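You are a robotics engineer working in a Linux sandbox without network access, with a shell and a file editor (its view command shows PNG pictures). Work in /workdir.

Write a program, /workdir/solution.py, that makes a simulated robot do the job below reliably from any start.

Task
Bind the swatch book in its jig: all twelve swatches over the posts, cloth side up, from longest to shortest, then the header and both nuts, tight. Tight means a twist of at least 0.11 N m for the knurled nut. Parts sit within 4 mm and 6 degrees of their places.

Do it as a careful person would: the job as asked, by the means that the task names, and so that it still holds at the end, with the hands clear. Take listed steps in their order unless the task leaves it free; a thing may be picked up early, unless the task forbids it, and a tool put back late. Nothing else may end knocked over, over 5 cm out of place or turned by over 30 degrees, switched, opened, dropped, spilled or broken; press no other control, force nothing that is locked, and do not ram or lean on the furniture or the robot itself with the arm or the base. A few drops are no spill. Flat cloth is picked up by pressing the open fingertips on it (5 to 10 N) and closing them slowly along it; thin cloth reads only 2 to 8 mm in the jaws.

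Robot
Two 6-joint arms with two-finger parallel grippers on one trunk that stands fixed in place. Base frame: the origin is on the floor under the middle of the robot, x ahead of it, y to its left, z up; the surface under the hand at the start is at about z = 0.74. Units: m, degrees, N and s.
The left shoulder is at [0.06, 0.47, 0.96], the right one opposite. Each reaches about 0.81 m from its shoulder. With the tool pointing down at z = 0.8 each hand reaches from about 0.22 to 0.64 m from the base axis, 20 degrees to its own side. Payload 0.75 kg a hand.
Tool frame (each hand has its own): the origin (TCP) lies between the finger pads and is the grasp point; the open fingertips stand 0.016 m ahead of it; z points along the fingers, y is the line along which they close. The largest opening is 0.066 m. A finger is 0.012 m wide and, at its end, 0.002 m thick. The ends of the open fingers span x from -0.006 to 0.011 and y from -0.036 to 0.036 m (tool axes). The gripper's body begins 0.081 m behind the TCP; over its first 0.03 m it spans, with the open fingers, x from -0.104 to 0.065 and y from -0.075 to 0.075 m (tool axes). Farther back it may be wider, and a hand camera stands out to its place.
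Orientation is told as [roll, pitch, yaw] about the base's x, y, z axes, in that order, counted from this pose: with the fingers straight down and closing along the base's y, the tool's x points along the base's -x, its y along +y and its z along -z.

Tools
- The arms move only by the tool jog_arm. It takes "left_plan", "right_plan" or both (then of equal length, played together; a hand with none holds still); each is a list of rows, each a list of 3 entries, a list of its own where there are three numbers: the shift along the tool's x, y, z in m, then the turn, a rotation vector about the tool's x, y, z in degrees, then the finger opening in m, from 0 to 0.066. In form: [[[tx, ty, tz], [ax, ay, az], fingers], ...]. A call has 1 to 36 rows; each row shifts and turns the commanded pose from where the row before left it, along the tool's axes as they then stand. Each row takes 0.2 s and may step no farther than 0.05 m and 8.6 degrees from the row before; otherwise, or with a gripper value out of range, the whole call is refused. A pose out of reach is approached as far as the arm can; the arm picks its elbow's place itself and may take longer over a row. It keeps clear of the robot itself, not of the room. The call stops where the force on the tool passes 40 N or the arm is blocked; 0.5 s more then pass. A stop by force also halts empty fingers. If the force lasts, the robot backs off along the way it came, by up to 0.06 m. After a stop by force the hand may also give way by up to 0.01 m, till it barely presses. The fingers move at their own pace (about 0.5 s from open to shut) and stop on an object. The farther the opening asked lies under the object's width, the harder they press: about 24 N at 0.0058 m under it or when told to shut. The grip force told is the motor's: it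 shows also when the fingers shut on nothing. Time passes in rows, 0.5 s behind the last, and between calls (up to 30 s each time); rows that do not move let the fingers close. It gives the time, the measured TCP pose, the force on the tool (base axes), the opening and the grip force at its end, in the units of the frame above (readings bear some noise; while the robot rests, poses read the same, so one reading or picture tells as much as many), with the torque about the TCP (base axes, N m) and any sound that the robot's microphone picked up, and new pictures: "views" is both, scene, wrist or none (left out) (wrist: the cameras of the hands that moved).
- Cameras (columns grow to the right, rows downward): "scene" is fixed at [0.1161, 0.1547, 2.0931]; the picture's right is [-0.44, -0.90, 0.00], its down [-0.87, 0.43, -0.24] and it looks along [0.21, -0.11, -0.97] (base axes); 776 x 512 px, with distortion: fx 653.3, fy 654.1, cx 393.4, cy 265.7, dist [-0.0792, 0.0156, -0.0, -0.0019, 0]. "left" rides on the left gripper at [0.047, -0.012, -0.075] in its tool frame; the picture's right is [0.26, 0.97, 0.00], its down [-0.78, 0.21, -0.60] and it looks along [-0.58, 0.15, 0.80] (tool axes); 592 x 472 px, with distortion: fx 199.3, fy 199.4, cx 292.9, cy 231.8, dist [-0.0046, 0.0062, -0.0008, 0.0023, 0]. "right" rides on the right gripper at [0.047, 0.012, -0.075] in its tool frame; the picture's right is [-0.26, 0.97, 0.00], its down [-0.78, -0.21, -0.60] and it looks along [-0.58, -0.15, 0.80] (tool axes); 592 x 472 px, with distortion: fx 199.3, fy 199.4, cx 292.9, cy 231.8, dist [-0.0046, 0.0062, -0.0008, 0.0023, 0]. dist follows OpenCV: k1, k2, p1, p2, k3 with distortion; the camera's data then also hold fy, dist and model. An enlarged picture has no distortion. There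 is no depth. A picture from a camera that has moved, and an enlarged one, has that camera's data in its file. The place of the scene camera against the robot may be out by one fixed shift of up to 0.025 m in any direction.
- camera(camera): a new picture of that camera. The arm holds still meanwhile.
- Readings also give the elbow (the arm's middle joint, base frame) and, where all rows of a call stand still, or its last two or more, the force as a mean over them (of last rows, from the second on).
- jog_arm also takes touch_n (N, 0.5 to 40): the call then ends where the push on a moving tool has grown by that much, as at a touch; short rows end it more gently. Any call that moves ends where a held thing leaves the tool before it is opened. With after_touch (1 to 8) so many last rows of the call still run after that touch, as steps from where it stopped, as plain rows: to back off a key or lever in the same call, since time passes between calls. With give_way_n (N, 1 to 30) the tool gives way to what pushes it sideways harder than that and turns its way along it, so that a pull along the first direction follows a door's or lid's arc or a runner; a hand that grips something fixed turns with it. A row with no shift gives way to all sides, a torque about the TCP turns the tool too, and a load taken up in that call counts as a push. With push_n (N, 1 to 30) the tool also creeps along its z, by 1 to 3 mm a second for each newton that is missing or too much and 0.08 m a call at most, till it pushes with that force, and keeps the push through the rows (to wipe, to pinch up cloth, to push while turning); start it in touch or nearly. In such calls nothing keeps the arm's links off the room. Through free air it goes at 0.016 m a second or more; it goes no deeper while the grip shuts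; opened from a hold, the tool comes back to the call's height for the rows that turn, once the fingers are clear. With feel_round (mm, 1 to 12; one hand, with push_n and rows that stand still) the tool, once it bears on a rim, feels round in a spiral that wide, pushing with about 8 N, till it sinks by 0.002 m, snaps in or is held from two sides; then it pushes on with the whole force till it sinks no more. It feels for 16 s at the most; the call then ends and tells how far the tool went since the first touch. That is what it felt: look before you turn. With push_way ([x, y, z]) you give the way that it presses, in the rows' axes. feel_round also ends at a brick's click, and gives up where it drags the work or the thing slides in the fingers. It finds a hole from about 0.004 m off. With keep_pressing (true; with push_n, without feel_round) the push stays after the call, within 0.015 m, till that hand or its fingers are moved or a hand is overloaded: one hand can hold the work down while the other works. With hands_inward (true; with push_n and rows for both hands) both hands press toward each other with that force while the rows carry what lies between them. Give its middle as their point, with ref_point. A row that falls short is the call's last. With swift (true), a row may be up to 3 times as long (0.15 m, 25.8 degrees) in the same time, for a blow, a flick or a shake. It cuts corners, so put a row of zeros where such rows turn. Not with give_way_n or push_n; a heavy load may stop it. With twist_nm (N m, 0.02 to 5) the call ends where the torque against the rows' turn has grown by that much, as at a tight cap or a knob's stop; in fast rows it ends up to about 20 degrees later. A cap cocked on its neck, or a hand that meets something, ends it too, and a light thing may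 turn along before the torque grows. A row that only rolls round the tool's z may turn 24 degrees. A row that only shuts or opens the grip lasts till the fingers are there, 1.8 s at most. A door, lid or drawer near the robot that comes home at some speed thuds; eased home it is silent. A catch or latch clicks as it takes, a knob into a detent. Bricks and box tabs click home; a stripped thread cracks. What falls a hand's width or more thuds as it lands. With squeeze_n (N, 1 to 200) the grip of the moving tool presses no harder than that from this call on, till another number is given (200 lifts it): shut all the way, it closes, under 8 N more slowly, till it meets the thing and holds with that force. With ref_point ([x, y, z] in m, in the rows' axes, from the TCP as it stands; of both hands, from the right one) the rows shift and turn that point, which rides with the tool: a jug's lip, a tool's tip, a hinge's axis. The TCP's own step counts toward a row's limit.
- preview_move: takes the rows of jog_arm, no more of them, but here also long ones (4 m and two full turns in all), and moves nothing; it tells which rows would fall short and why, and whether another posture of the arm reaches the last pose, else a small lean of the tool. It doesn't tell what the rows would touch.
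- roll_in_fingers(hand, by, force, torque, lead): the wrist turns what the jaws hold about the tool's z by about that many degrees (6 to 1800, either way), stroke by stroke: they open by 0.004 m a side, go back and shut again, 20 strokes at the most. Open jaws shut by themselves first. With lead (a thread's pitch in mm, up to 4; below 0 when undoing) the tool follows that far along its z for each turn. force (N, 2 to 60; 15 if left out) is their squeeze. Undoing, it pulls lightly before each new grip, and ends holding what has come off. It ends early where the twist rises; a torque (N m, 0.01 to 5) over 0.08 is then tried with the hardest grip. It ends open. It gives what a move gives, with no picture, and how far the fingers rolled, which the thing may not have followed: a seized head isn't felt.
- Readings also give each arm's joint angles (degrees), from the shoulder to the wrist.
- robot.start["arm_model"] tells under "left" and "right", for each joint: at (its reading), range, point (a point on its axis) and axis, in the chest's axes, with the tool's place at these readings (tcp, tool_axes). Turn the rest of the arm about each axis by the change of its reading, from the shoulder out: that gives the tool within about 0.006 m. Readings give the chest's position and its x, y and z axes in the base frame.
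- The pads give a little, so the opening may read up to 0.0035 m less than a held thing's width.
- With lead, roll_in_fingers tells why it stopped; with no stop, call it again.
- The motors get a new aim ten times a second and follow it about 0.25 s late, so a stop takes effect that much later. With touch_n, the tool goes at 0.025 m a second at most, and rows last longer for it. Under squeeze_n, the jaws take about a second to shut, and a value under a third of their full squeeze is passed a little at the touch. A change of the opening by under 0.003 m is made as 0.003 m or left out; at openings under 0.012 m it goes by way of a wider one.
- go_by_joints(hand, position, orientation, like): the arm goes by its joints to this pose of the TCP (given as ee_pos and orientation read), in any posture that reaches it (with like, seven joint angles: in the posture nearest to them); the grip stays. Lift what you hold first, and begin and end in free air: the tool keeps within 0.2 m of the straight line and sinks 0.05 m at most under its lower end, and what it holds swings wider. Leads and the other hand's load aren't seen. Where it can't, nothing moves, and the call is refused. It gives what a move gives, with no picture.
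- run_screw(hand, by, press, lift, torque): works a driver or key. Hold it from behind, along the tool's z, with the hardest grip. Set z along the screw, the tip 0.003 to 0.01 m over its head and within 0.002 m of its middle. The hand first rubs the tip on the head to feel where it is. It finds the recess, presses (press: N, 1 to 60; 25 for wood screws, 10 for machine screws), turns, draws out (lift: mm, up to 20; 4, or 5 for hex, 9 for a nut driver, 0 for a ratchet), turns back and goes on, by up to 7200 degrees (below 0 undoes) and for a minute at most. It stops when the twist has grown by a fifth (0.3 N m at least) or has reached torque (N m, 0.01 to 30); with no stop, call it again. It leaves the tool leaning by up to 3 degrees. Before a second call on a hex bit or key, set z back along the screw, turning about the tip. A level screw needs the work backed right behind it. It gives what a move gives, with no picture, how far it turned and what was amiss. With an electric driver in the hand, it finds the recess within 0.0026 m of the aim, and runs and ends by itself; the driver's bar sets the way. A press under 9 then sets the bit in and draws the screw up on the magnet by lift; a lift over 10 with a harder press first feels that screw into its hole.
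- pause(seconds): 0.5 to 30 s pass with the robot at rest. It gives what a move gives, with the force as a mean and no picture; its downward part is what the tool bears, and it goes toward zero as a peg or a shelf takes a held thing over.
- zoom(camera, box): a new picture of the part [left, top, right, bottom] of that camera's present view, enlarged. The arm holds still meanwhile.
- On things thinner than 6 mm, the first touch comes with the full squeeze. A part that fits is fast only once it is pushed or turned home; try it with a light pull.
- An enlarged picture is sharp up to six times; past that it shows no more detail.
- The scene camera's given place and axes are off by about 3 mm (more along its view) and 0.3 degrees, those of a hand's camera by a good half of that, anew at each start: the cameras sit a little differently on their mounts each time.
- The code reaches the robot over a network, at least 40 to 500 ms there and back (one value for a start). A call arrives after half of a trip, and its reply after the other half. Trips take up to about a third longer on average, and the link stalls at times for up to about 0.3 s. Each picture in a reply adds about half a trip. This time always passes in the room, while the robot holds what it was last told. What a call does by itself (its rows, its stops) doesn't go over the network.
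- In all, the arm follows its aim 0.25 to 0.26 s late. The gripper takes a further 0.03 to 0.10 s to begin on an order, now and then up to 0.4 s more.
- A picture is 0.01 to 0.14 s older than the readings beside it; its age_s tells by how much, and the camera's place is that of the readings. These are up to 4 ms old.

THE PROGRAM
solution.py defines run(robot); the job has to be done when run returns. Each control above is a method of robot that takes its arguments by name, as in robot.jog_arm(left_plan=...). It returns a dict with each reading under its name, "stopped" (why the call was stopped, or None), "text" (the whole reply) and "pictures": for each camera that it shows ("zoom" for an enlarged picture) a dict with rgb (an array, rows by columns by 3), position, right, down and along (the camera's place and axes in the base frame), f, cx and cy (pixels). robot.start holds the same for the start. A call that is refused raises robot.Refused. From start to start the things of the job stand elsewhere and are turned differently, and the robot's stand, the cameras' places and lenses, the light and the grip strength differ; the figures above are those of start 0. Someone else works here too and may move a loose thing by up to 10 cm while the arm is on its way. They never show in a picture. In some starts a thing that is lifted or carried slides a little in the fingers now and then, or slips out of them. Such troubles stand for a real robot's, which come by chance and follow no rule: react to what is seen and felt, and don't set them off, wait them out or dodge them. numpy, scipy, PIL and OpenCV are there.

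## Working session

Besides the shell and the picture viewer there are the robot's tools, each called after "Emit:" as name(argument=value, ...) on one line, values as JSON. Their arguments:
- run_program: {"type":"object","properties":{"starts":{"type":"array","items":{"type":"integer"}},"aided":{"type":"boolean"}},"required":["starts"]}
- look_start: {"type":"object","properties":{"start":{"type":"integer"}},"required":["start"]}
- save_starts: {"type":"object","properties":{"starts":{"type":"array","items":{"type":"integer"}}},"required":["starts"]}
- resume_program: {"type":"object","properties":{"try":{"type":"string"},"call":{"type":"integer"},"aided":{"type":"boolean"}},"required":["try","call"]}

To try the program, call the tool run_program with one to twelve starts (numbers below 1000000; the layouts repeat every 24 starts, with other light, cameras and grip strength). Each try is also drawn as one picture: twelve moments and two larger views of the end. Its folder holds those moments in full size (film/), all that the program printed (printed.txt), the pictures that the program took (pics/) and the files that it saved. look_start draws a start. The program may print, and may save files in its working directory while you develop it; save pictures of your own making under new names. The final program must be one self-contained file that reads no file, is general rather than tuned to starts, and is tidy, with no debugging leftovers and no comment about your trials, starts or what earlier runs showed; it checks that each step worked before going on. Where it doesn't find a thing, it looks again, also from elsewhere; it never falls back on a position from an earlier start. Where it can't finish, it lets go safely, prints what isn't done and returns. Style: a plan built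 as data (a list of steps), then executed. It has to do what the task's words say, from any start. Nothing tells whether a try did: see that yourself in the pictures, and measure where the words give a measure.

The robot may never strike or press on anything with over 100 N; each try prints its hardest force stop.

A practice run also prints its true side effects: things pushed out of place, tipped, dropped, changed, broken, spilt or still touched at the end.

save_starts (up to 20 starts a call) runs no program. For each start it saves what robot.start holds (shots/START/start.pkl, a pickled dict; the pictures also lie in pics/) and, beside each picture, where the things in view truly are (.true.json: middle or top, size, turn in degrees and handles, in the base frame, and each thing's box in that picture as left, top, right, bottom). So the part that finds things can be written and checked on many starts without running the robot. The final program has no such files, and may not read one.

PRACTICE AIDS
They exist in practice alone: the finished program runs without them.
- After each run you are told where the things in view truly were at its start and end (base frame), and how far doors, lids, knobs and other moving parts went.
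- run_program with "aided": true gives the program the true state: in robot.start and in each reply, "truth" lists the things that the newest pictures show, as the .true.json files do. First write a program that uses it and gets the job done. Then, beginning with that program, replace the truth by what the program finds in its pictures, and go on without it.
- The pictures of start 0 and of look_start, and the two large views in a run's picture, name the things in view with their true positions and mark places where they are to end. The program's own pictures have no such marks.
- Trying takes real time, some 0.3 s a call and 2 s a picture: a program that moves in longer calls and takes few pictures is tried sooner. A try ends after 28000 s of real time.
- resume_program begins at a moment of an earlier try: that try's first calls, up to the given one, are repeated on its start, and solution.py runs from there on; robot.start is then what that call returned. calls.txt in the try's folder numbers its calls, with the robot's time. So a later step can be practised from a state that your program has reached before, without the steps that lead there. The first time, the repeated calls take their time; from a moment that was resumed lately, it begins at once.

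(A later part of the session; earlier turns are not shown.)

```bash
cd /workdir && cat src/d_parts.py
```

```text
# ---------------------------------------------------------------- the parts and how they look

CLEARLY, LEAST_MERIT = 0.85, {"swatch": 0.7, "header": 0.55, "nut": 0.7}


@dataclass(eq=False)
class Part:
    kind: str                 # "swatch", "header" or "nut"
    name: str
    length: float
    thick: float
    post: float = 0.0         # a nut's place across the book
    T: np.ndarray = None      # where it was last seen, None if that is not known
    placed: bool = False
    tint: np.ndarray = None   # a swatch's colour against the table's
    missed_at: np.ndarray = None          # where a hand's camera has looked for it in vain
    to_go: float = 0.0        # how far a nut on its post has yet to run down, by the count of its turns

    def corners(self, grow=0.0):
        if self.kind == "nut":
            outline = arc((0, 0, 0), NUT_RADIUS + grow, 12)[:, :2]
        else:
            outline = [(x, y) for x in (HEAD + grow, HEAD - self.length - grow) for y in (-WIDTH / 2 - grow, WIDTH / 2 + grow)]
        return np.array([(x, y, z) for x, y in outline for z in (0, -self.thick)])

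    def footprint(self):
        low, high = self.corners().min(0), self.corners().max(0)
        return np.array([(x, y, 0) for x in np.linspace(low[0], high[0], int(self.length / 0.008) + 2) for y in np.linspace(low[1], high[1], 7)])

    def middle(self):
        return np.array([0 if self.kind == "nut" else HEAD - self.length / 2, 0, 0])

    def toppled(self):
        return self.kind == "nut" and tilt(self.T) > 45 * DEG


def pitched(angle):
    """A turn of a part's frame that lowers its tail."""
    return frame(turn((0, -angle, 0)))


def nut_at(T, lying, yaw=0.0):
    """The pose of a nut with the same middle as at T, turned by yaw: standing, or lying with its foot toward its heading."""
    return level(*apply(T, FOOT / 2), heading(T) + yaw) @ pitched(90 * DEG * lying) @ shift(*-FOOT / 2)


def box_outline(front, back, half, sides="fblr", z=0.0):
    """The front, back, left and right edge of a level rectangle."""
    edges = []
    for name, a, b, outward in (("f", (front, -half), (front, half), (1, 0, 0)), ("b", (back, -half), (back, half), (-1, 0, 0)),
                                ("l", (back, half), (front, half), (0, 1, 0)), ("r", (back, -half), (front, -half), (0, -1, 0))):
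        if name in sides:
            a, b = np.r_[a, z], np.r_[b, z]
            inset, count = 0.002 * unit(b - a), int(np.clip(np.linalg.norm(b - a) / 0.003, 6, 30))
            edges.append(line(a + inset, b - inset, outward, count))
    return np.vstack(edges)


def hole_rims(radius):
    return np.vstack([arc((0, y, 0), radius, 12, outward=-1) for y in (-HOLE_Y, HOLE_Y)])


def eye_in(view, T):
    return apply(inv(T), view.T[:3, 3])


def cloth_colour(view, T):
    return view.colour(T, np.linspace(-0.044, -0.018, 9), np.linspace(-0.022, 0.022, 15))


def swatch_edges(view, part, T):
    """Its holes, the outline of its head, and the sides, the tail and the front edge of its cloth."""
    cloth, tail = likeness(cloth_colour(view, T)), HEAD - part.length
    groups = [(hole_rims(SWATCH_HOLE), whiteness, 0.0001), (box_outline(HEAD, -HEAD, WIDTH / 2, "flr"), whiteness, 0.0001)]
    groups += [(box_outline(-HEAD, tail, WIDTH / 2, sides), cloth, rough) for sides, rough in (("lr", 0.0003), ("b", 0.001), ("f", 0.0002))]
    return lambda pose: groups


def header_edges(view, part, T):
    """Its holes, the far edges of its top, and the upper and lower edges of the sides in view."""
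    colour, box = view.colour(T, np.linspace(-0.008, 0.009, 7), np.linspace(-0.013, 0.013, 9)), (HEAD, HEAD - part.length, WIDTH / 2)
    x, y, _ = eye_in(view, T)
    near = [name for name, facing in zip("fblr", (x > box[0], x < box[1], y > box[2], y < -box[2])) if facing]
    groups = [(hole_rims(HEADER_HOLE), likeness(colour), 0.0001), (box_outline(*box, set("fblr") - set(near)), likeness(colour), 0.0001)]
    if near:
        groups += [(box_outline(*box, near), brightness, 0.0001), (box_outline(*box, near, BEVEL - part.thick), likeness(colour, 0.2), 0.0005)]
    return lambda pose: groups


def cylinder_sides(eye, centre, radius, top, bottom, count):
    """The two lines along which an upright cylinder turns away from the eye."""
    to_eye = eye[:2] - centre
    middle, half = np.arctan2(to_eye[1], to_eye[0]), np.arccos(min(radius / np.linalg.norm(to_eye), 1))
    rays = [np.array([np.cos(middle + s * half), np.sin(middle + s * half), 0]) for s in (-1, 1)]
    return np.vstack([line(np.r_[centre, top] + radius * r, np.r_[centre, bottom] + radius * r, r, count) for r in rays]), middle, half


def nut_edges(view, part, T):
    """The rim of its top, and its sides with the rim of its foot; of a face that is turned away only the near part."""
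    def groups(pose):
        eye = eye_in(view, pose)
        sides, middle, half = cylinder_sides(eye, np.zeros(2), NUT_RADIUS, -0.003, -NUT_HEIGHT + 0.003, 7)

        def rim(z, radius, count, faced):
            reach = np.pi if faced else 0.6 * half
            return arc((0, 0, z), radius, count, start=middle - reach, span=2 * reach)
        top = rim(0, NUT_RADIUS if eye[2] > 0.5 else NUT_CROWN, 24, eye[2] > 0.005)
        foot = rim(-NUT_HEIGHT, NUT_FOOT, 14, eye[2] < -NUT_HEIGHT - 0.005)
        return [(top, any_colour, 0.0001), (np.vstack([sides, foot]), any_colour, 0.0002)]
    return groups


def tip_edges(view):
    def groups(pose):
        sides, middle, _ = cylinder_sides(eye_in(view, pose), np.zeros(2), POST_RADIUS - 0.0001, -0.0015, -0.008, 10)
        return [(arc((0, 0, 0), POST_CROWN, 10, start=middle + np.pi - 1.3, span=2.6), any_colour, 0.00005), (sides, any_colour, 0.0001),
                (arc((0, 0, 0), POST_CROWN, 8, start=middle - 1.3, span=2.6), any_colour, 0.0001)]
    return groups


def edges_of(view, part, T):
    return {"swatch": swatch_edges, "header": header_edges, "nut": nut_edges}[part.kind](view, part, T)


def fit_part(view, part, start, doubt, search, prior=None):
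    """Fits a part's model; that of a flat part tells nothing edge-on, where it would lie on any line."""
    fit = fit_pose(view, edges_of(view, part, start), start, doubt, search, prior)
    edge_on = part.kind != "nut" and unit(eye_in(view, fit.T))[2] < np.sin(9 * DEG)
    return replace(fit, support=0 * fit.support) if edge_on else fit


def locate(view, part, expected, doubt, reach):
    """Fits a part that may be as far as reach from where it is expected."""
    starts = [expected] + align(view, edges_of(view, part, expected), expected, reach)
    return max((fit_part(view, part, start, doubt, 0.0015, expected) for start in starts), key=merit)


def best_pose(view, part, guesses, reach):
    """Tries pairs of a pose and its doubt, asking more of each later one; gives the best fit's pose, None if none will do."""
    best, least = None, LEAST_MERIT[part.kind]
    for T, doubt in guesses:
        fit = locate(view, part, T, doubt, reach)
        note("    fit", part.name, "%.2f" % merit(fit), dshow(gap(T, fit.T)), fit.seen.round(2), fit.support.round(2))
        if merit(fit) > CLEARLY:
            return fit.T
        if merit(fit) > least:
            best, least = fit.T, merit(fit)
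        least += 0.008
    return best


def right_way_round(view, T):
    """The pose of a lying nut, end for end if the end that faces the camera shows so: only the foot has a hole."""
    facing = unit(eye_in(view, T) - FOOT / 2)[2]
    centre = FOOT * (facing < 0)
    face, hole = (np.concatenate([brightness(view.sample(view.project(arc(centre, r, 24)[:, :3], T))) for r in radii])
                  for radii in ((0.0048, 0.0058), (0.001, 0.002, 0.0028)))
    holed = np.percentile(hole, 20) < 0.6 * np.percentile(face, 30)
    note("  end", "%.2f" % facing, np.percentile(hole, [5, 20, 50]).round(), np.percentile(face, [10, 30, 50]).round(), holed)
    return nut_at(T, True, np.pi * (abs(facing) > 0.2 and holed == (facing > 0)))


def convincing(fit, least=0.6):
    """Whether the first two groups of edges, which tell what the thing is, were both found."""
    return bool(np.all(fit.seen[:2] > 0.35) and np.all(fit.support[:2] > least))


def fit_tip(view, header, y):
    """The place of the tip of the post that stands out of this hole of the header; None if it does not show."""
    middle = levelled(header) @ shift(0, y, TIP_ABOVE_HEADER)
    away = unit((middle[:3, 3] - view.T[:3, 3]) * (1, 1, 0))
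    fits = [fit_pose(view, tip_edges(view), shift(*(along * away + aside * np.cross(UP, away))) @ middle,
                     [0.001, 0.001, 0.0002, 1e-4, 1e-4, 1e-4], 0.0005, middle)
            for along in (-0.001, 0, 0.001) for aside in (-0.0005, 0.0005)]
    best = max(fits, key=merit)
    note("  tip", mm(gap(middle, best.T)[:3]), best.seen.round(2), best.support.round(2))
    return best.T[:3, 3] if merit(best) > 0.72 and np.linalg.norm(gap(middle, best.T)[:2]) < 0.0025 else None


def sight_post(view, tip, reach):
    """How far to the left and up a post appears from this tip, found by its thread; None if it does not show."""
    grain, eye = 0.0001, eye_in(view, tip)
    upright = tip @ frame(turn((0, 90 * DEG, 0)))
    downs, lefts = np.arange(-0.002, 0.025, grain), np.arange(-0.006 - reach, 0.006 + reach, grain)
    values, seen, _ = view.patch(upright, downs, lefts)
    grey = values.mean(2)

    def along_post(img, top, bottom):
        rows = (downs > top) & (downs < bottom)
        return (img * seen)[rows].sum(0) / np.maximum(seen[rows].sum(0), 20)

    def beside(profile, offset):
        return [ndimage.shift(profile, side * offset / grain, order=1) for side in (-1, 1)]
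    ripple = ndimage.uniform_filter1d(grey, 10, axis=1)
    ripple = abs(ndimage.gaussian_filter1d(ripple, 1.5, axis=0) - ndimage.uniform_filter1d(ripple, 10, axis=0))
    ripple = ndimage.uniform_filter1d(along_post(np.tanh(ripple / 4), 0.004, 0.01), 45)
    edge = np.linalg.norm(ndimage.gaussian_filter(values, (8, 1.2, 0), order=(0, 1, 0)), axis=2)
    edge = along_post(np.tanh(edge / 6), 0.003, 0.025)
    radius = POST_RADIUS * np.hypot(*eye[:2]) / abs(eye[0]) - 0.00005
    score = np.sqrt(np.prod(beside(edge, radius), axis=0)) + ripple - np.mean(beside(ripple, 0.0052), axis=0)
    column = np.argmax(score * (abs(lefts) < reach))
    middle = abs(lefts - lefts[column]) < 0.0018
    shade = ndimage.uniform_filter1d(values[:, middle].mean(1), 20, axis=0)
    rough = ndimage.uniform_filter1d(abs(ndimage.gaussian_filter(grey, (1.2, 3), order=(1, 0)))[:, middle].mean(1), 20)
    step = np.linalg.norm(np.roll(shade, 10, axis=0) - np.roll(shade, -10, axis=0), axis=1) / np.sqrt(3)
    fall = (step + 4 * np.roll(rough, 8) - 12 * np.roll(rough, -14)) * ndimage.minimum_filter1d(seen[:, middle].all(1), 30)
    expected = THREAD_LENGTH + POST_RADIUS * eye[2] / np.hypot(*eye[:2])
    row = np.argmax(fall * (abs(downs - expected) < reach))
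    note("   post score %.2f fall %.0f" % (score[column], fall[row]))
    return None if score[column] < 0.45 or fall[row] < 12 else (lefts[column], expected - downs[row])


def fit_posts(view, posts, reach):
    """The pose of the posts' tips near the given one; None unless both show."""
    rows, sighted = list(np.diag(1 / np.array([0.002, 0.003, 0.001]))), [0, 0, 0]
    for y in (-HOLE_Y, HOLE_Y):
        tip = posts @ shift(y=y)
        found, eye = sight_post(view, tip, reach), eye_in(view, tip) + THREAD_LENGTH * UP
        if found is None:
            return None
        rows += [np.array([-eye[1] / eye[0], 1, 0]) / 0.0001, np.array([-eye[2] / eye[0], 0, 1]) / 0.0003]
        sighted += [found[0] / 0.0001, found[1] / 0.0003]
    offset, strain = np.linalg.lstsq(np.array(rows), sighted, rcond=None)[:2]
    return posts @ shift(*offset) if strain[0] < 40 else None


# ---------------------------------------------------------------- searching a level plane in a picture

CELL = 0.001


def doubt_of(depth, slope):
    """The doubt about a pose that a search has found."""
    return [0.03, 0.03, depth, slope, slope, 0.1]


def span(middle, half):
    return np.arange(middle - half, middle + half, CELL)


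def find_heads(view, z, xs, ys):
    """Poses of white heads with two holes; which way each points is left open."""
    values, seen, points = view.patch(shift(z=z), xs, ys)
    white = cv2.GaussianBlur(whiteness(values), (0, 0), 0.8)
    ring = np.min([np.roll(white, (round(6.2 * np.cos(a)), round(6.2 * np.sin(a))), (0, 1)) for a in np.arange(8) * np.pi / 4], axis=0)
    holes = peaks(cv2.GaussianBlur((ring - white) / (ring + 20) * seen * (ring > 70), (0, 0), 0.8), 0.08, 3)
    places, levels = points[tuple(holes.T)], ring[tuple(holes.T)]
    heads = []
    for i, j in np.argwhere(np.triu(abs(np.linalg.norm(places[:, None] - places, axis=2) - 2 * HOLE_Y) < 0.006)):
        across = places[i] - places[j]
        T = level(*(places[i] + places[j]) / 2, np.arctan2(-across[0], across[1]))
        between, shown, _ = view.patch(T, np.linspace(-0.008, 0.008, 9), np.linspace(-0.012, 0.012, 13))
        if shown.mean() > 0.6 and np.percentile(whiteness(between[shown]), 3) > 0.8 * min(levels[i], levels[j]):
            red, _, blue = np.median(between[shown], axis=0)
            if blue < 1.2 * red:
                heads.append(T)
    return heads


def cloth_length(view, T):
    """The length of a swatch with this head: as far as the first step in colour behind it."""
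    xs = -np.arange(0.02, 0.19, CELL / 2)
    values = view.patch(T, xs, np.linspace(-0.025, 0.025, 26))[0]
    values = ndimage.uniform_filter(values, (2, 5, 1))
    step = np.median(np.linalg.norm(values[6:] - values[:-6], axis=2), axis=1)
    first = np.argmax(step > 14 + 2 * np.median(step[:40]))
    return HEAD - xs[3 + first + np.argmax(step[first:first + 6])]


def find_swatches(view, z, xs, ys, doubt):
    """Pose and length of each swatch that lies cloth side up, the clearest first."""
    fits, found = [], []
    for head in find_heads(view, z, xs, ys):
        ways = [fit_part(view, Part("swatch", "", max(cloth_length(view, T), SWATCH_LENGTHS[-1]), SWATCH_THICK), T, doubt, 0.002)
                for T in (head, head @ level(0, 0, 0, np.pi))]
        fits.append(max(ways, key=lambda fit: fit.support[2] + 0.3 * fit.support[3]))
    for fit in sorted(fits, key=lambda fit: -fit.support.sum()):
        length = cloth_length(view, fit.T)
        new = all(np.linalg.norm(gap(fit.T, T)[:2]) > 0.02 for T, _ in found)
        if new and convincing(fit, 0.7) and fit.support[2] > 0.4 and length > 0.05:
            found.append((fit.T, length))
    return found


def rectangles(score, points, length, width, yaws, white=None):
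    """For each yaw, how well a rectangle can stand out from a band around it, and the pose of its middle; the best first.

    With a map of whiteness, the front end of the rectangle is the head of a swatch.
    """
    reach = int(np.hypot(length, width) / 2 / CELL) + 8
    x, y = np.mgrid[-reach:reach + 1, -reach:reach + 1] * CELL

    def mean(values, *regions):
        kernel = sum(sign * region / region.sum() for sign, region in zip((1, -1), regions))
        return cv2.filter2D(np.float32(values), -1, np.float32(kernel), borderType=cv2.BORDER_CONSTANT)
    found = []
    for yaw in yaws:
        ahead = x * np.cos(yaw) + y * np.sin(yaw)
        out = np.maximum(abs(ahead) - length / 2, abs(y * np.cos(yaw) - x * np.sin(yaw)) - width / 2)
        head = (out < 0) & (ahead > length / 2 - 2 * HEAD) & (white is not None)
        match = mean(score, (out < 0) & ~head, (out > 0) & (out < 0.006))
        if head.any():
            match = (2 * match + mean(white, head)) / 3
        at = np.unravel_index(np.argmax(match), match.shape)
        found.append((match[at], level(*points[at], yaw)))
    return sorted(found, key=lambda pair: -pair[0])


def navy(ratio):
    """How much a colour, given as its ratio to the table's, is that of the book's covers."""
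    red, green, blue = np.moveaxis(ratio, -1, 0)
    tint = (blue - red) / (blue + red + 0.05)
    return np.clip((tint - 0.08) / 0.1, 0, 1) * (tint < 0.5) * (green > 0.25) * (green < 1.2) * (green < 0.9 * blue) * (green > red)


def find_header(view, part, table, z, xs, ys, doubt):
    values, seen, points = view.patch(shift(z=z), xs, ys)
    match, T = rectangles(navy(values / table) * seen, points, part.length, WIDTH, np.arange(0, 180, 7.5) * DEG)[0]
    if match < 0.35:
        return None

    def lettering(pose):
        return np.percentile(view.patch(pose, span(-0.018, 0.006), span(0, 0.013))[0][..., 0], 90)
    T = max((T @ level(0, 0, 0, yaw) @ shift(*-part.middle()) for yaw in (0, np.pi)), key=lettering)
    fit = fit_part(view, part, T, doubt, 0.003)
    return fit.T if convincing(fit, 0.5) else None


def find_nuts(view, table, z, xs, ys, doubt, most):
    values, seen, points = view.patch(shift(z=z), xs, ys)
    red, green, blue = np.moveaxis(values / table, -1, 0)
    brass = np.maximum(np.clip(((green - blue) / (green + blue + 0.05) - 0.12) / 0.15, 0, 1) * (red > 0.7 * green) * (green > 0.7),
                       np.clip((green - 1.55) / 0.2, 0, 1)) * seen
    radius = np.hypot(*np.mgrid[-15:16, -15:16]) * CELL
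    top, ring = radius < NUT_RADIUS - CELL, (radius > NUT_RADIUS + CELL) & (radius < 0.015)
    score = cv2.filter2D(np.float32(brass), -1, np.float32(top / top.sum() - ring / ring.sum()))
    nuts, nut = [], Part("nut", "", 2 * NUT_RADIUS, NUT_HEIGHT)
    for at in peaks(score, 0.35, 8, 30):
        fit = fit_part(view, nut, level(*points[tuple(at)]), doubt[:3] + [1e-4] * 3, 0.002)
        inner, outer = (view.sample(view.project(arc((0, 0, 0), r, 24)[:, :3], fit.T)) for r in (0.005, 0.0105))
        contrast = np.percentile(np.linalg.norm(inner - outer, axis=1), 15) / np.linalg.norm(table)
        nuts.append((score[tuple(at)] + fit.support[0] + 2 * min(contrast, 0.3), fit.T))
    return [T for quality, T in sorted(nuts, key=lambda found: -found[0])[:most] if quality > 1.75]
```

```bash
cd /workdir && cat src/e_survey.py src/f_calibrate.py
```

```text
# ---------------------------------------------------------------- the table, seen from above

XS, YS = np.arange(0.12, 0.9, CELL), np.arange(-0.48, 0.64, CELL)
CARD_SLOPE, TRUNK_FRONT = 2.0, 0.165
LYING_FLAT, LYING_ANYHOW, SEEN_CLOSE = doubt_of(1e-4, 0.003), doubt_of(1e-4, 0.1), doubt_of(0.01, 0.15)


def overhead_view(robot):
    """One sharp picture of the work area, as the scene camera would take it looking straight down."""
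    whole, plane = View(robot.camera(camera="scene")["pictures"]["scene"]), shift(z=RIBS)
    base, seen, _ = whole.patch(plane, XS, YS)
    total = np.float32(seen[..., None]) * 1e-3
    img = base * total
    for x in (0.32, 0.62):
        for y in (-0.27, 0.07, 0.41):
            corners = [(x + i * 0.19, y + j * 0.21, TABLE) for i in (-1, 1) for j in (-1, 1)]
            tile, shown, _ = enlarged(robot, "scene", whole, np.array(corners)).patch(plane, XS, YS)
            both = np.float32(shown & seen)[..., None]
            exposure = (cv2.blur(base * both, (61, 61)) + 0.1) / (cv2.blur(tile * both, (61, 61)) + 0.1)
            share = cv2.distanceTransform(np.uint8(shown), cv2.DIST_L1, 3)[..., None]
            img, total = img + tile * exposure * share, total + share
    x, y, z = whole.T[:3, 3]
    return View(dict(rgb=img / (total + 1e-9), f=(z - RIBS) / CELL, cx=(y - YS[0]) / CELL, cy=(x - XS[0]) / CELL,
                     position=(x, y, z), right=(0, 1, 0), down=(1, 0, 0), along=-UP))


def like_table(ratio, slack=1.0):
    red, green, blue = np.moveaxis(np.log(ratio + 0.01), -1, 0)
    return (abs(red - green) < 0.09 * slack) & (abs(blue - green) < 0.13 * slack) & (green > -0.6) & (green < 0.35)


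def table_colour(view):
    colours, seen, _ = view.patch(shift(z=TABLE), span(0.52, 0.25)[::4], span(0.07, 0.42)[::4])
    colours = colours[seen]
    colour = np.median(colours, axis=0)
    for slack in (2, 1):
        colour = np.median(colours[like_table(colours / colour, slack)], axis=0)
    return colour


def tint_of(colour, table):
    return np.zeros(3) if colour is None else np.log(colour / table + 0.2)


def find_card(view, table):
    """The outline of the leaning instruction card and the two ends of its foot; None if there is none."""
    values, _, points = view.patch(shift(z=TABLE), XS, YS)
    pale = cv2.morphologyEx(np.uint8((values / table)[..., 2] > 1.55), cv2.MORPH_CLOSE, np.ones((4, 4)))
    labels, _ = ndimage.label(pale)
    areas = np.bincount(labels.ravel())[1:] * CELL ** 2
    if areas.max(initial=0) < 0.012:
        return None
    hull = cv2.convexHull(np.float32(points[labels == 1 + np.argmax(areas)][:, :2]))
    hull = cv2.approxPolyDP(hull, 0.004, True)[:, 0].astype(float)
    ends = max(zip(hull, np.roll(hull, 1, axis=0)), key=lambda e: abs(e[0][1] - e[1][1]) - 2 * (e[0][0] + e[1][0]))
    return np.c_[hull, np.full(len(hull), TABLE)], sorted(ends, key=lambda p: p[1])


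def find_posts(view, table):
    """The pose of the posts' tips, from the back of the book in its jig."""
    values, seen, points = view.patch(shift(z=BACK_TOP), XS, YS)
    match, T = rectangles(navy(values / table) * seen, points, BACK_LENGTH, BACK_WIDTH, np.arange(-15, 16, 3) * DEG)[0]
    if match < 0.6:
        return None
    like = likeness(view.colour(T, span(0, 0.05), span(0, 0.02)))
    fit = fit_pose(view, lambda pose: [(box_outline(BACK_LENGTH / 2, -BACK_LENGTH / 2, BACK_WIDTH / 2), like, 0.0003)],
                   T, [0.01, 0.01, 1e-4, 1e-4, 1e-4, 0.05], 0.003)
    return fit.T @ shift(POSTS_AHEAD, 0, POST_TOP - BACK_TOP)


def jig_bodies(grow=0.0):
    """Base plate, rim and posts, in the frame of the posts' tips."""
    boxes = [np.array([(i * (x + grow) - POSTS_AHEAD, j * (y + grow), z - POST_TOP) for i in (-1, 1) for j in (-1, 1) for z in (TABLE, top)])
             for x, y, top in ((0.112, 0.054, 0.748), (0.107, 0.049, RIBS))]
    return boxes + [post_corners(y, grow) for y in (-HOLE_Y, HOLE_Y)]


def post_corners(y, grow=0.0):
    return np.vstack([arc((0, y, z), POST_RADIUS + grow, 8)[:, :3] for z in (grow, BACK_TOP - POST_TOP)])


def seen_at_height(T, eye, z):
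    """A pose, moved along the line of sight to this height."""
    ray = T[:3, 3] - eye
    return shift(*ray * (z - T[2, 3]) / ray[2]) @ T


def to_fit_colour(view, table, part):
    """Level poses in which a flat part would best cover what there is of its colour."""
    values, seen, points = view.patch(shift(z=RIBS + 0.015), XS, YS)
    ratio = cv2.GaussianBlur(values, (0, 0), 1) / table
    if part.kind == "header":
        own, white = navy(ratio), None
    elif part.tint is None:
        return []
    else:
        off = np.log(ratio + 0.2) - part.tint
        own = np.exp(-(np.linalg.norm(off - 0.6 * off.mean(-1, keepdims=True), axis=-1) / 0.22) ** 2)
        white = np.clip((ratio[..., 2] - 1.5) / 0.2, 0, 1) * seen
    found = rectangles(own * seen, points, part.length, WIDTH, np.arange(0, 360, 9) * DEG, white)
    return [T @ shift(*-part.middle()) for match, T in found[:4] if match > 0.35]


def come_to_rest(part, T, eye, ground, tips):
    """The pose of a flat part that lies on the points of the ground and the tips which it hides from the eye at this pose."""
    middle, hidden = levelled(T) @ shift(*part.middle()), []
    for points, margin in ((ground, -0.003), (tips, 0.01)):
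        x, y, _ = apply(inv(middle), eye + (points - eye) * (middle[2, 3] - eye[2]) / (points[:, 2:] - eye[2])).T
        hidden.append(np.c_[x, y, points[:, 2]][(abs(x) < part.length / 2 + margin) & (abs(y) < WIDTH / 2 + margin)])
    x, y, z = np.vstack(hidden + [(0, 0, TABLE)]).T
    ahead, aside, height = linprog((0, 0, 1), -np.c_[x, y, np.ones_like(x)], -z, bounds=[(-0.7, 0.7)] * 2 + [(0, None)]).x
    origin, front, left = (seen_at_height(middle @ shift(x, y), eye, height + part.thick + ahead * x + aside * y)[:3, 3]
                           for x, y in ((0, 0), (0.02, 0), (0, 0.02)))
    along, up = unit(front - origin), unit(np.cross(front - origin, left - origin))
    return frame(np.c_[along, np.cross(up, along), up], origin) @ shift(*-part.middle())


def lies_at(part, T, place):
    return np.linalg.norm(apply(T, part.middle()) - apply(place, part.middle())) < 0.006


class Table:
    """What lies where, and how high things stand."""

    def __init__(self, robot):
        self.robot = robot
        self.swatches = [Part("swatch", "swatch %d" % (i + 1), length, SWATCH_THICK) for i, length in enumerate(SWATCH_LENGTHS)]
        self.header = Part("header", "the header", HEADER_LENGTH, HEADER_THICK)
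        self.nuts = [Part("nut", "the %s nut" % name, 2 * NUT_RADIUS, NUT_HEIGHT, post) for name, post in (("left", HOLE_Y), ("right", -HOLE_Y))]
        self.parts = self.swatches + [self.header] + self.nuts
        self.posts = self.card = self.overhead = self.top = self.fixed = None
        self.bare = np.zeros((len(XS), len(YS)), bool)
        self.slots = []           # the middles of the places where swatches lay on ribs
        self.lift = None          # what has to be added to the told height of the scene camera

    def swatch_of(self, length, tint=None):
        """The swatch that a length and a colour fit best; the colours are learnt as the swatches are first seen."""
        def mismatch(part):
            by_colour = 1 if tint is None or part.tint is None else np.linalg.norm(tint - part.tint) / 0.12
            return by_colour + np.log1p(((part.length - length) / 0.004) ** 2)
        return min(self.swatches, key=mismatch)

    def from_above(self):
        """The view from above, with the colour of the table; the arms have to be out of the way."""
        view = overhead_view(self.robot)
        if self.lift is None:
            lengths = [length for _, length in find_swatches(view, RIBS + SWATCH_THICK, XS, YS, LYING_FLAT)]
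            if len(lengths) < 4:
                raise Trouble("the swatches are not to be seen")
            true = sum(self.swatch_of(length).length for length in lengths)
            self.lift = (true / sum(lengths) - 1) * (view.T[2, 3] - RIBS)
        view.T[2, 3] += self.lift
        return view, table_colour(view)

    def survey(self):
        """Finds the loose parts anew."""
        view, colour = self.overhead = self.from_above()
        self.card = find_card(view, colour)
        if self.card:
            view.cover(self.card[0])
        if self.posts is None:
            self.posts = find_posts(view, colour)
        if self.posts is None:
            raise Trouble("the jig is not to be seen")
        before = {part: part.T for part in self.parts if not part.placed}
        for part in before:
            part.T = None
        for doubt in (LYING_FLAT, LYING_ANYHOW):
            self.spot(view, colour, XS, YS, doubt)
        if self.fixed is not None:
            self.compare(view, colour, before)
        self.map_heights()

    def compare(self, view, colour, before):
        """Works out on what the parts that have moved have come to lie. A flat part that does not show may be covered."""
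        eye, moved = view.T[:3, 3], {}
        for part in before:
            seen, part.T = part.T, before[part] if part.T is None and part.kind != "nut" else None
            for T in (T for other, T in before.items() if T is not None and other.length == part.length):
                if seen is not None and lies_at(part, seen_at_height(seen, eye, T[2, 3]), T):
                    part.T = seen_at_height(seen, eye, T[2, 3]) if tilt(T) < 2.5 * DEG else T
            if part.T is None:
                moved[part] = seen
        for part, seen in moved.items():
            if part.kind != "nut":
                part.T = self.place_of(view, part, to_fit_colour(view, colour, part) if seen is None else [seen])
            elif seen is not None:
                part.T = seen_at_height(seen, eye, np.percentile(self.heights(part)[cells(apply(seen, part.footprint()))], 70) + part.thick)
            note("  moved", part.name, seen is not None, part.T is not None and show(part.T))

    def place_of(self, view, part, outlines):
        """The pose of a flat part that shows at one of these outlines, on the ground or leaning on the posts; None if none fits."""
        ground = np.stack(list(np.meshgrid(XS, YS, indexing="ij")) + [self.heights(part)], -1)[::3, ::3].reshape(-1, 3)
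        tips = apply(self.posts, [(0, -HOLE_Y, 0), (0, HOLE_Y, 0)])
        fits = [locate(view, part, come_to_rest(part, T, view.T[:3, 3], ground, tips[:count]), doubt_of(1e-4, 0.03), 0.012)
                for T in outlines for count in (0, 2)]
        note("  place", part.name, ["%.2f/%.0f" % (merit(fit), tilt(fit.T) / DEG) for fit in fits])
        best = max(fits, key=merit, default=None)
        return None if best is None or merit(best) < 0.55 else best.T if tilt(best.T) > 2.5 * DEG else levelled(best.T)

    def spot(self, view, colour, xs, ys, doubt):
        """Enters those parts in a picture whose places are not known; small ones may lie on larger ones, too."""
        missing = any(part.T is None for part in self.swatches)
        for T, length in find_swatches(view, RIBS + SWATCH_THICK, xs, ys, doubt) if missing else []:
            tint = tint_of(cloth_colour(view, T), colour)
            part = self.swatch_of(length, tint)
            if part.T is None:
                part.T, part.tint = T, tint if part.tint is None else part.tint
        hidden = view.covered
        for on_top in (False, True):
            view.covered = hidden.copy()
            for part in self.parts:
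                if part.T is not None and not (on_top and part.kind == "swatch"):
                    view.cover(part.corners(0.002), part.T)
            for body in jig_bodies(0.002)[2 * on_top:]:
                view.cover(body, self.posts)
            if self.header.T is None:
                self.header.T = find_header(view, self.header, colour, TABLE + HEADER_THICK, xs, ys, doubt)
            lost = [nut for nut in self.nuts if nut.T is None]
            if lost:
                found = find_nuts(view, colour, TABLE + NUT_HEIGHT, xs, ys, doubt, len(lost))
                for nut, T in zip(lost, sorted(found, key=lambda T: -T[1, 3])):
                    nut.T = T
        view.covered = hidden

    def out_of_order(self):
        """The swatches whose cloth does not show, and end, at its place in the stack."""
        view, colour = self.from_above()

        def shows(part, y):
            inside, beyond = (tint_of(view.colour(self.seat(part), span(HEAD - part.length + x, 0.002), span(y, 0.006)), colour)
                              for x in (0.005, -0.005))
            note("  tail", part.name, "%.2f" % np.linalg.norm(inside - beyond))
            return self.swatch_of(part.length + 0.005, inside) is part and np.linalg.norm(inside - beyond) > 0.1
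        return [part for part in self.swatches if not (shows(part, -0.015) and shows(part, 0.015))]

    def map_heights(self):
        """Works out how high the fixed things stand; what has once been seen as bare table stays so."""
        view, colour = self.overhead
        view.covered[:] = 0
        pictured = view.patch(shift(z=TABLE), XS, YS)[1]
        for part in self.parts:
            if part.T is not None and part.T[2, 3] - part.thick < TABLE + 0.005:
                view.cover(part.corners(0.003), part.T)
        for body in jig_bodies(0.003):
            view.cover(body, self.posts)
        values, seen, _ = view.patch(shift(z=TABLE), XS, YS)
        plain = like_table(cv2.GaussianBlur(values, (0, 0), 0.8) / colour)
        labels, _ = ndimage.label(cv2.medianBlur(np.uint8(plain | (pictured & ~seen)), 5) | self.bare)
        bare = self.bare = labels == 1 + np.argmax(np.bincount(labels.ravel())[1:])
        outline = cv2.convexHull(cv2.findNonZero(cv2.medianBlur(np.uint8(bare & plain & seen), 5)))
        self.top = cv2.erode(cv2.fillConvexPoly(np.zeros(bare.shape, np.uint8), outline, 1), np.ones((7, 7)))
        self.fixed = np.float32(np.where(bare | (self.top == 0), TABLE, RIBS))
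        self.fixed[XS < TRUNK_FRONT] = TABLE + 0.04
        for body in jig_bodies()[:2]:
            raise_to(self.fixed, apply(self.posts, body))
        if self.card:
            right, left = self.card[1]
            along = unit(left - right)
            x, y = np.meshgrid(XS - right[0], YS - right[1], indexing="ij")
            sideways, behind = x * along[0] + y * along[1], x * along[1] - y * along[0]
            beside = (sideways < -0.01) | (sideways > np.linalg.norm(left - right) + 0.01)
            self.fixed = np.maximum(self.fixed, np.float32(np.where(beside | (behind < 0), TABLE, RIBS + CARD_SLOPE * behind)))

    def resting(self, part):
        """The part's pose, raised if it was measured lower than the ground under it allows."""
        ground = np.percentile(self.fixed[cells(apply(part.T, part.footprint()))], 40)
        return shift(z=max(ground + part.thick / 2 - apply(part.T, part.middle() - UP * part.thick / 2)[2], 0)) @ part.T

    def beneath(self, part, hold):
        """For each other flat part that the fingers would come down on, how far it lies below this one."""
        half = width_in(part, hold) / 2
        tips = [(x, side * y, 0) for x in (-0.008, 0, 0.008) for y in (half - 0.002, half + 0.005) for side in (-1, 1)]
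        tips, gaps = apply(part.T @ level(hold[0, 3], 0, -part.thick, heading(hold)), tips), {}
        for other in self.parts:
            if other is not part and other.T is not None and "nut" not in (part.kind, other.kind):
                x, y, z = (apply(inv(other.T), tips) - other.middle()).T
                over = (abs(x) < other.length / 2) & (abs(y) < WIDTH / 2) & (z > -0.0035)
                if over.any():
                    gaps[other] = max(z[over].min(), 0)
        return gaps

    def on_others(self, part):
        return bool(self.beneath(part, shift(*part.middle())))

    def under(self, part):
        """The flat parts that go over the posts before this one."""
        return [other for other in self.parts[:self.parts.index(part)] if other.kind != "nut"]

    def seat(self, part):
        """The pose in which a part is to end."""
        z = BACK_TOP + sum(other.thick for other in self.under(part)) + part.thick
        return self.posts @ shift(0, part.post, z - POST_TOP)

    def cover_book(self, view):
        """Marks the posts and what is on them as hiding the things behind."""
        for body in jig_bodies(0.001)[2:]:
            view.cover(body, self.posts)
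        for part in self.parts:
            if part.placed:
                view.cover(part.corners(0.001), part.T)

    def over_posts(self, part):
        return np.linalg.norm(gap(self.seat(part), part.T)[:2]) < 0.025

    def caught(self, part):
        """Whether a flat part hangs on the posts."""
        off = gap(self.seat(part), part.T)
        return part.kind != "nut" and np.hypot(*off[:2]) < 0.005 and abs(off[5]) < 6 * DEG and part.T[2, 3] - part.thick < POST_TOP - 0.002

    def heights(self, part, in_its_turn=False, without=None):
        """The heights of all but this part: now, or when the parts before it will be in their seats."""
        heights = self.fixed.copy()
        for index, other in enumerate(self.parts):
            T = self.seat(other) if in_its_turn and index < self.parts.index(part) else other.T
            if T is not None and other not in (part, without):
                raise_to(heights, apply(T, other.corners()))
        return heights


def cells(points):
    return (np.clip(((points[..., 0] - XS[0]) / CELL).round().astype(int), 0, len(XS) - 1),
            np.clip(((points[..., 1] - YS[0]) / CELL).round().astype(int), 0, len(YS) - 1))


def raise_to(heights, corners):
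    """Enters a convex body in a height map."""
    inside = cv2.fillConvexPoly(np.zeros(heights.shape, np.uint8), cv2.convexHull(np.int32(cells(corners)[::-1]).T.copy()), 1) > 0
    heights[inside] = np.maximum(heights[inside], corners[:, 2].max())




# ---------------------------------------------------------------- where a hand truly is

TRAVEL = 0.875                # height of the fingertips on the way from place to place


def park_pose(arm):
    return shift(0.02, arm.side * 0.22, 0.92) @ pointing(0, -arm.side * 90 * DEG)


def within_reach(arm, T):
    """The pose, leaned forward as far as the shoulder's lower stop demands."""
    for lean in np.arange(0, 8, 0.5) * DEG:
        leaned = T @ frame(turn((0, -lean, 0)))
        if arm.slopes(leaned)[0] > arm.lowest_slope + 0.2 * DEG:
            return leaned
    raise Trouble("a pose is out of reach")


def travel(arm, T):
    """Up, across and down."""
    if not arm.in_step:
        with suppress(Trouble):
            arm.move(arm.pulled_in(raised(arm.pose, TRAVEL)), step=0.015)
        arm.swing_to(arm.q if arm.allowed(arm.q) else arm.posture(park_pose(arm)))
    arm.move(arm.pulled_in(raised(arm.pose, TRAVEL)), arm.pulled_in(raised(T, TRAVEL)), T)


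def fit_fingers(arm, view):
    """The place of the camera on the hand, from the fingers in its picture, and how sure that is."""
    covered, view.covered = view.covered, np.zeros_like(view.covered)
    edges = finger_edges(arm.width)
    fit = fit_pose(view, lambda pose: [(edges, darkness, 0.0)], view.T @ inv(arm.mount), MOUNT_DOUBT, 0.003,
                   view.T @ inv(arm.told_mount))
    view.covered = covered
    return gap(view.T @ inv(arm.told_mount), fit.T), fit.support[0]


def match_heads(view, swatches, slack):
    """Pairs the heads in a picture with known swatches, allowing for one common shift."""
    x, y = view.T[:2, 3] + 0.1 * view.T[:2, 2]
    heads = find_heads(view, RIBS + SWATCH_THICK, span(x, 0.25), span(y, 0.25))
    if not heads:
        return []
    offsets = np.array([[T[:2, 3] - part.T[:2, 3] for part in swatches] for T in heads])
    shifts = [d for d in offsets.reshape(-1, 2) if np.linalg.norm(d) < slack] + [np.zeros(2)]
    common = max(shifts, key=lambda d: np.exp(-((offsets - d) ** 2).sum(2) / 0.02 ** 2).sum() - np.linalg.norm(d) / 0.1)
    pairs = []
    for i, j in np.argwhere(np.linalg.norm(offsets - common, axis=2) < 0.025):
        T = heads[i] @ level(0, 0, 0, 0 if heads[i][:3, 0] @ swatches[j].T[:3, 0] > 0 else np.pi)
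        fit = fit_part(view, swatches[j], T, [0.02, 0.02, 0.02, slack, slack, 0.1], 0.002)
        if convincing(fit):
            pairs.append((swatches[j], fit.T))
    return pairs


def calibrate(arm, table):
    """Learns the arm's errors from pictures of the swatches, taken with the hand in several postures."""
    swatches = [part for part in table.swatches if part.T is not None and not part.placed]
    own = sorted(swatches, key=lambda part: -arm.side * part.T[1, 3])[:6]
    board, posts = np.mean([part.T[:2, 3] for part in own], axis=0), table.posts[:2, 3]
    holes = np.array([(0, -HOLE_Y, 0), (0, HOLE_Y, 0)])
    sightings, mounts = [], []

    def misses(scaled):
        rows = [scaled]
        for q, told, known, rays in sightings:
            local = apply(inv(arm.hand(q, scaled * CALIBRATION_DOUBT) @ told @ arm.mount), known)
            rows.append((local - rays * np.linalg.norm(local, axis=1)[:, None]).ravel() / 0.001)
        return np.concatenate(rows)

    for place, z, lean, yaw in [(board - (0.03, 0), 0.92, 0, 0), (board, 0.88, 0, -50), (board + (0.06, 0), 0.88, 30, 0),
                                (board - (0.1, 0), 0.88, -10, 25), (board - (0.08, 0.1 * arm.side), 0.88, 25, -80),
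                                (posts - (0.16, 0), 0.88, 0, 60), (posts - (0.05, 0), 0.88, 30, 0),
                                (posts, 0.88, 20, -50), (posts - (0.06, 0), 0.88, 10, 10)]:
        arm.move(arm.pulled_in(shift(*place, z) @ pointing(lean * DEG, arm.side * yaw * DEG), 0.01))
        view = arm.look()
        mounts.append(fit_fingers(arm, view))
        best = sorted(mounts, key=lambda m: -m[1])[:max(len(mounts) * 2 // 3, 1)]
        arm.mount = inv(nudge(inv(arm.told_mount), np.median([m[0] for m in best], axis=0)))
        pairs = match_heads(view, swatches, 0.025 if len(sightings) > 1 else 0.06)
        if len(pairs) >= 2:
            sightings.append((arm.q, inv(arm.hand(arm.q)) @ view.hand, np.vstack([apply(part.T, holes) for part, _ in pairs]),
                              unit(np.vstack([apply(inv(view.T) @ T, holes) for _, T in pairs]))))
            result = least_squares(misses, arm.errors / CALIBRATION_DOUBT, loss="soft_l1", f_scale=2)
            arm.errors = result.x * CALIBRATION_DOUBT
        note("cal", arm.name, len(pairs), "fingers %.2f" % mounts[-1][1], mm(mounts[-1][0][:3]),
             "before", mm(np.mean([gap(p.T, T)[:3] for p, T in pairs], axis=0)) if pairs else None, "rms %.2f" % np.std(result.fun[23:]) if sightings else "")
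    note("errors", np.round(arm.errors[:6] / DEG, 2), mm(arm.errors[6:9]), np.round(arm.errors[9:12] / DEG, 2), mm(arm.errors[12:15]), np.round(arm.errors[15:] / DEG, 2))
    if len(sightings) < 4 or np.median(abs(result.fun[len(CALIBRATION_DOUBT):])) > 1.5:
        raise Trouble("the %s hand could not be located" % arm.name)


def look_around(arm, table, part):
    """Looks for a part with a hand's camera, from one place after another."""
    for x, y in [(0.25, 0.35), (0.45, 0.35), (0.62, 0.3), (0.52, 0.12), (0.4, -0.02), (0.22, 0.08)]:
        if part.T is None:
            travel(arm, arm.pulled_in(shift(x, arm.side * y, 0.88) @ pointing(0), 0.01))
            view = arm.look()
            x, y = view.T[:2, 3] + 0.1 * view.T[:2, 2]
            table.spot(view, table_colour(view), span(x, 0.18), span(y, 0.18), SEEN_CLOSE)
            table.map_heights()
```

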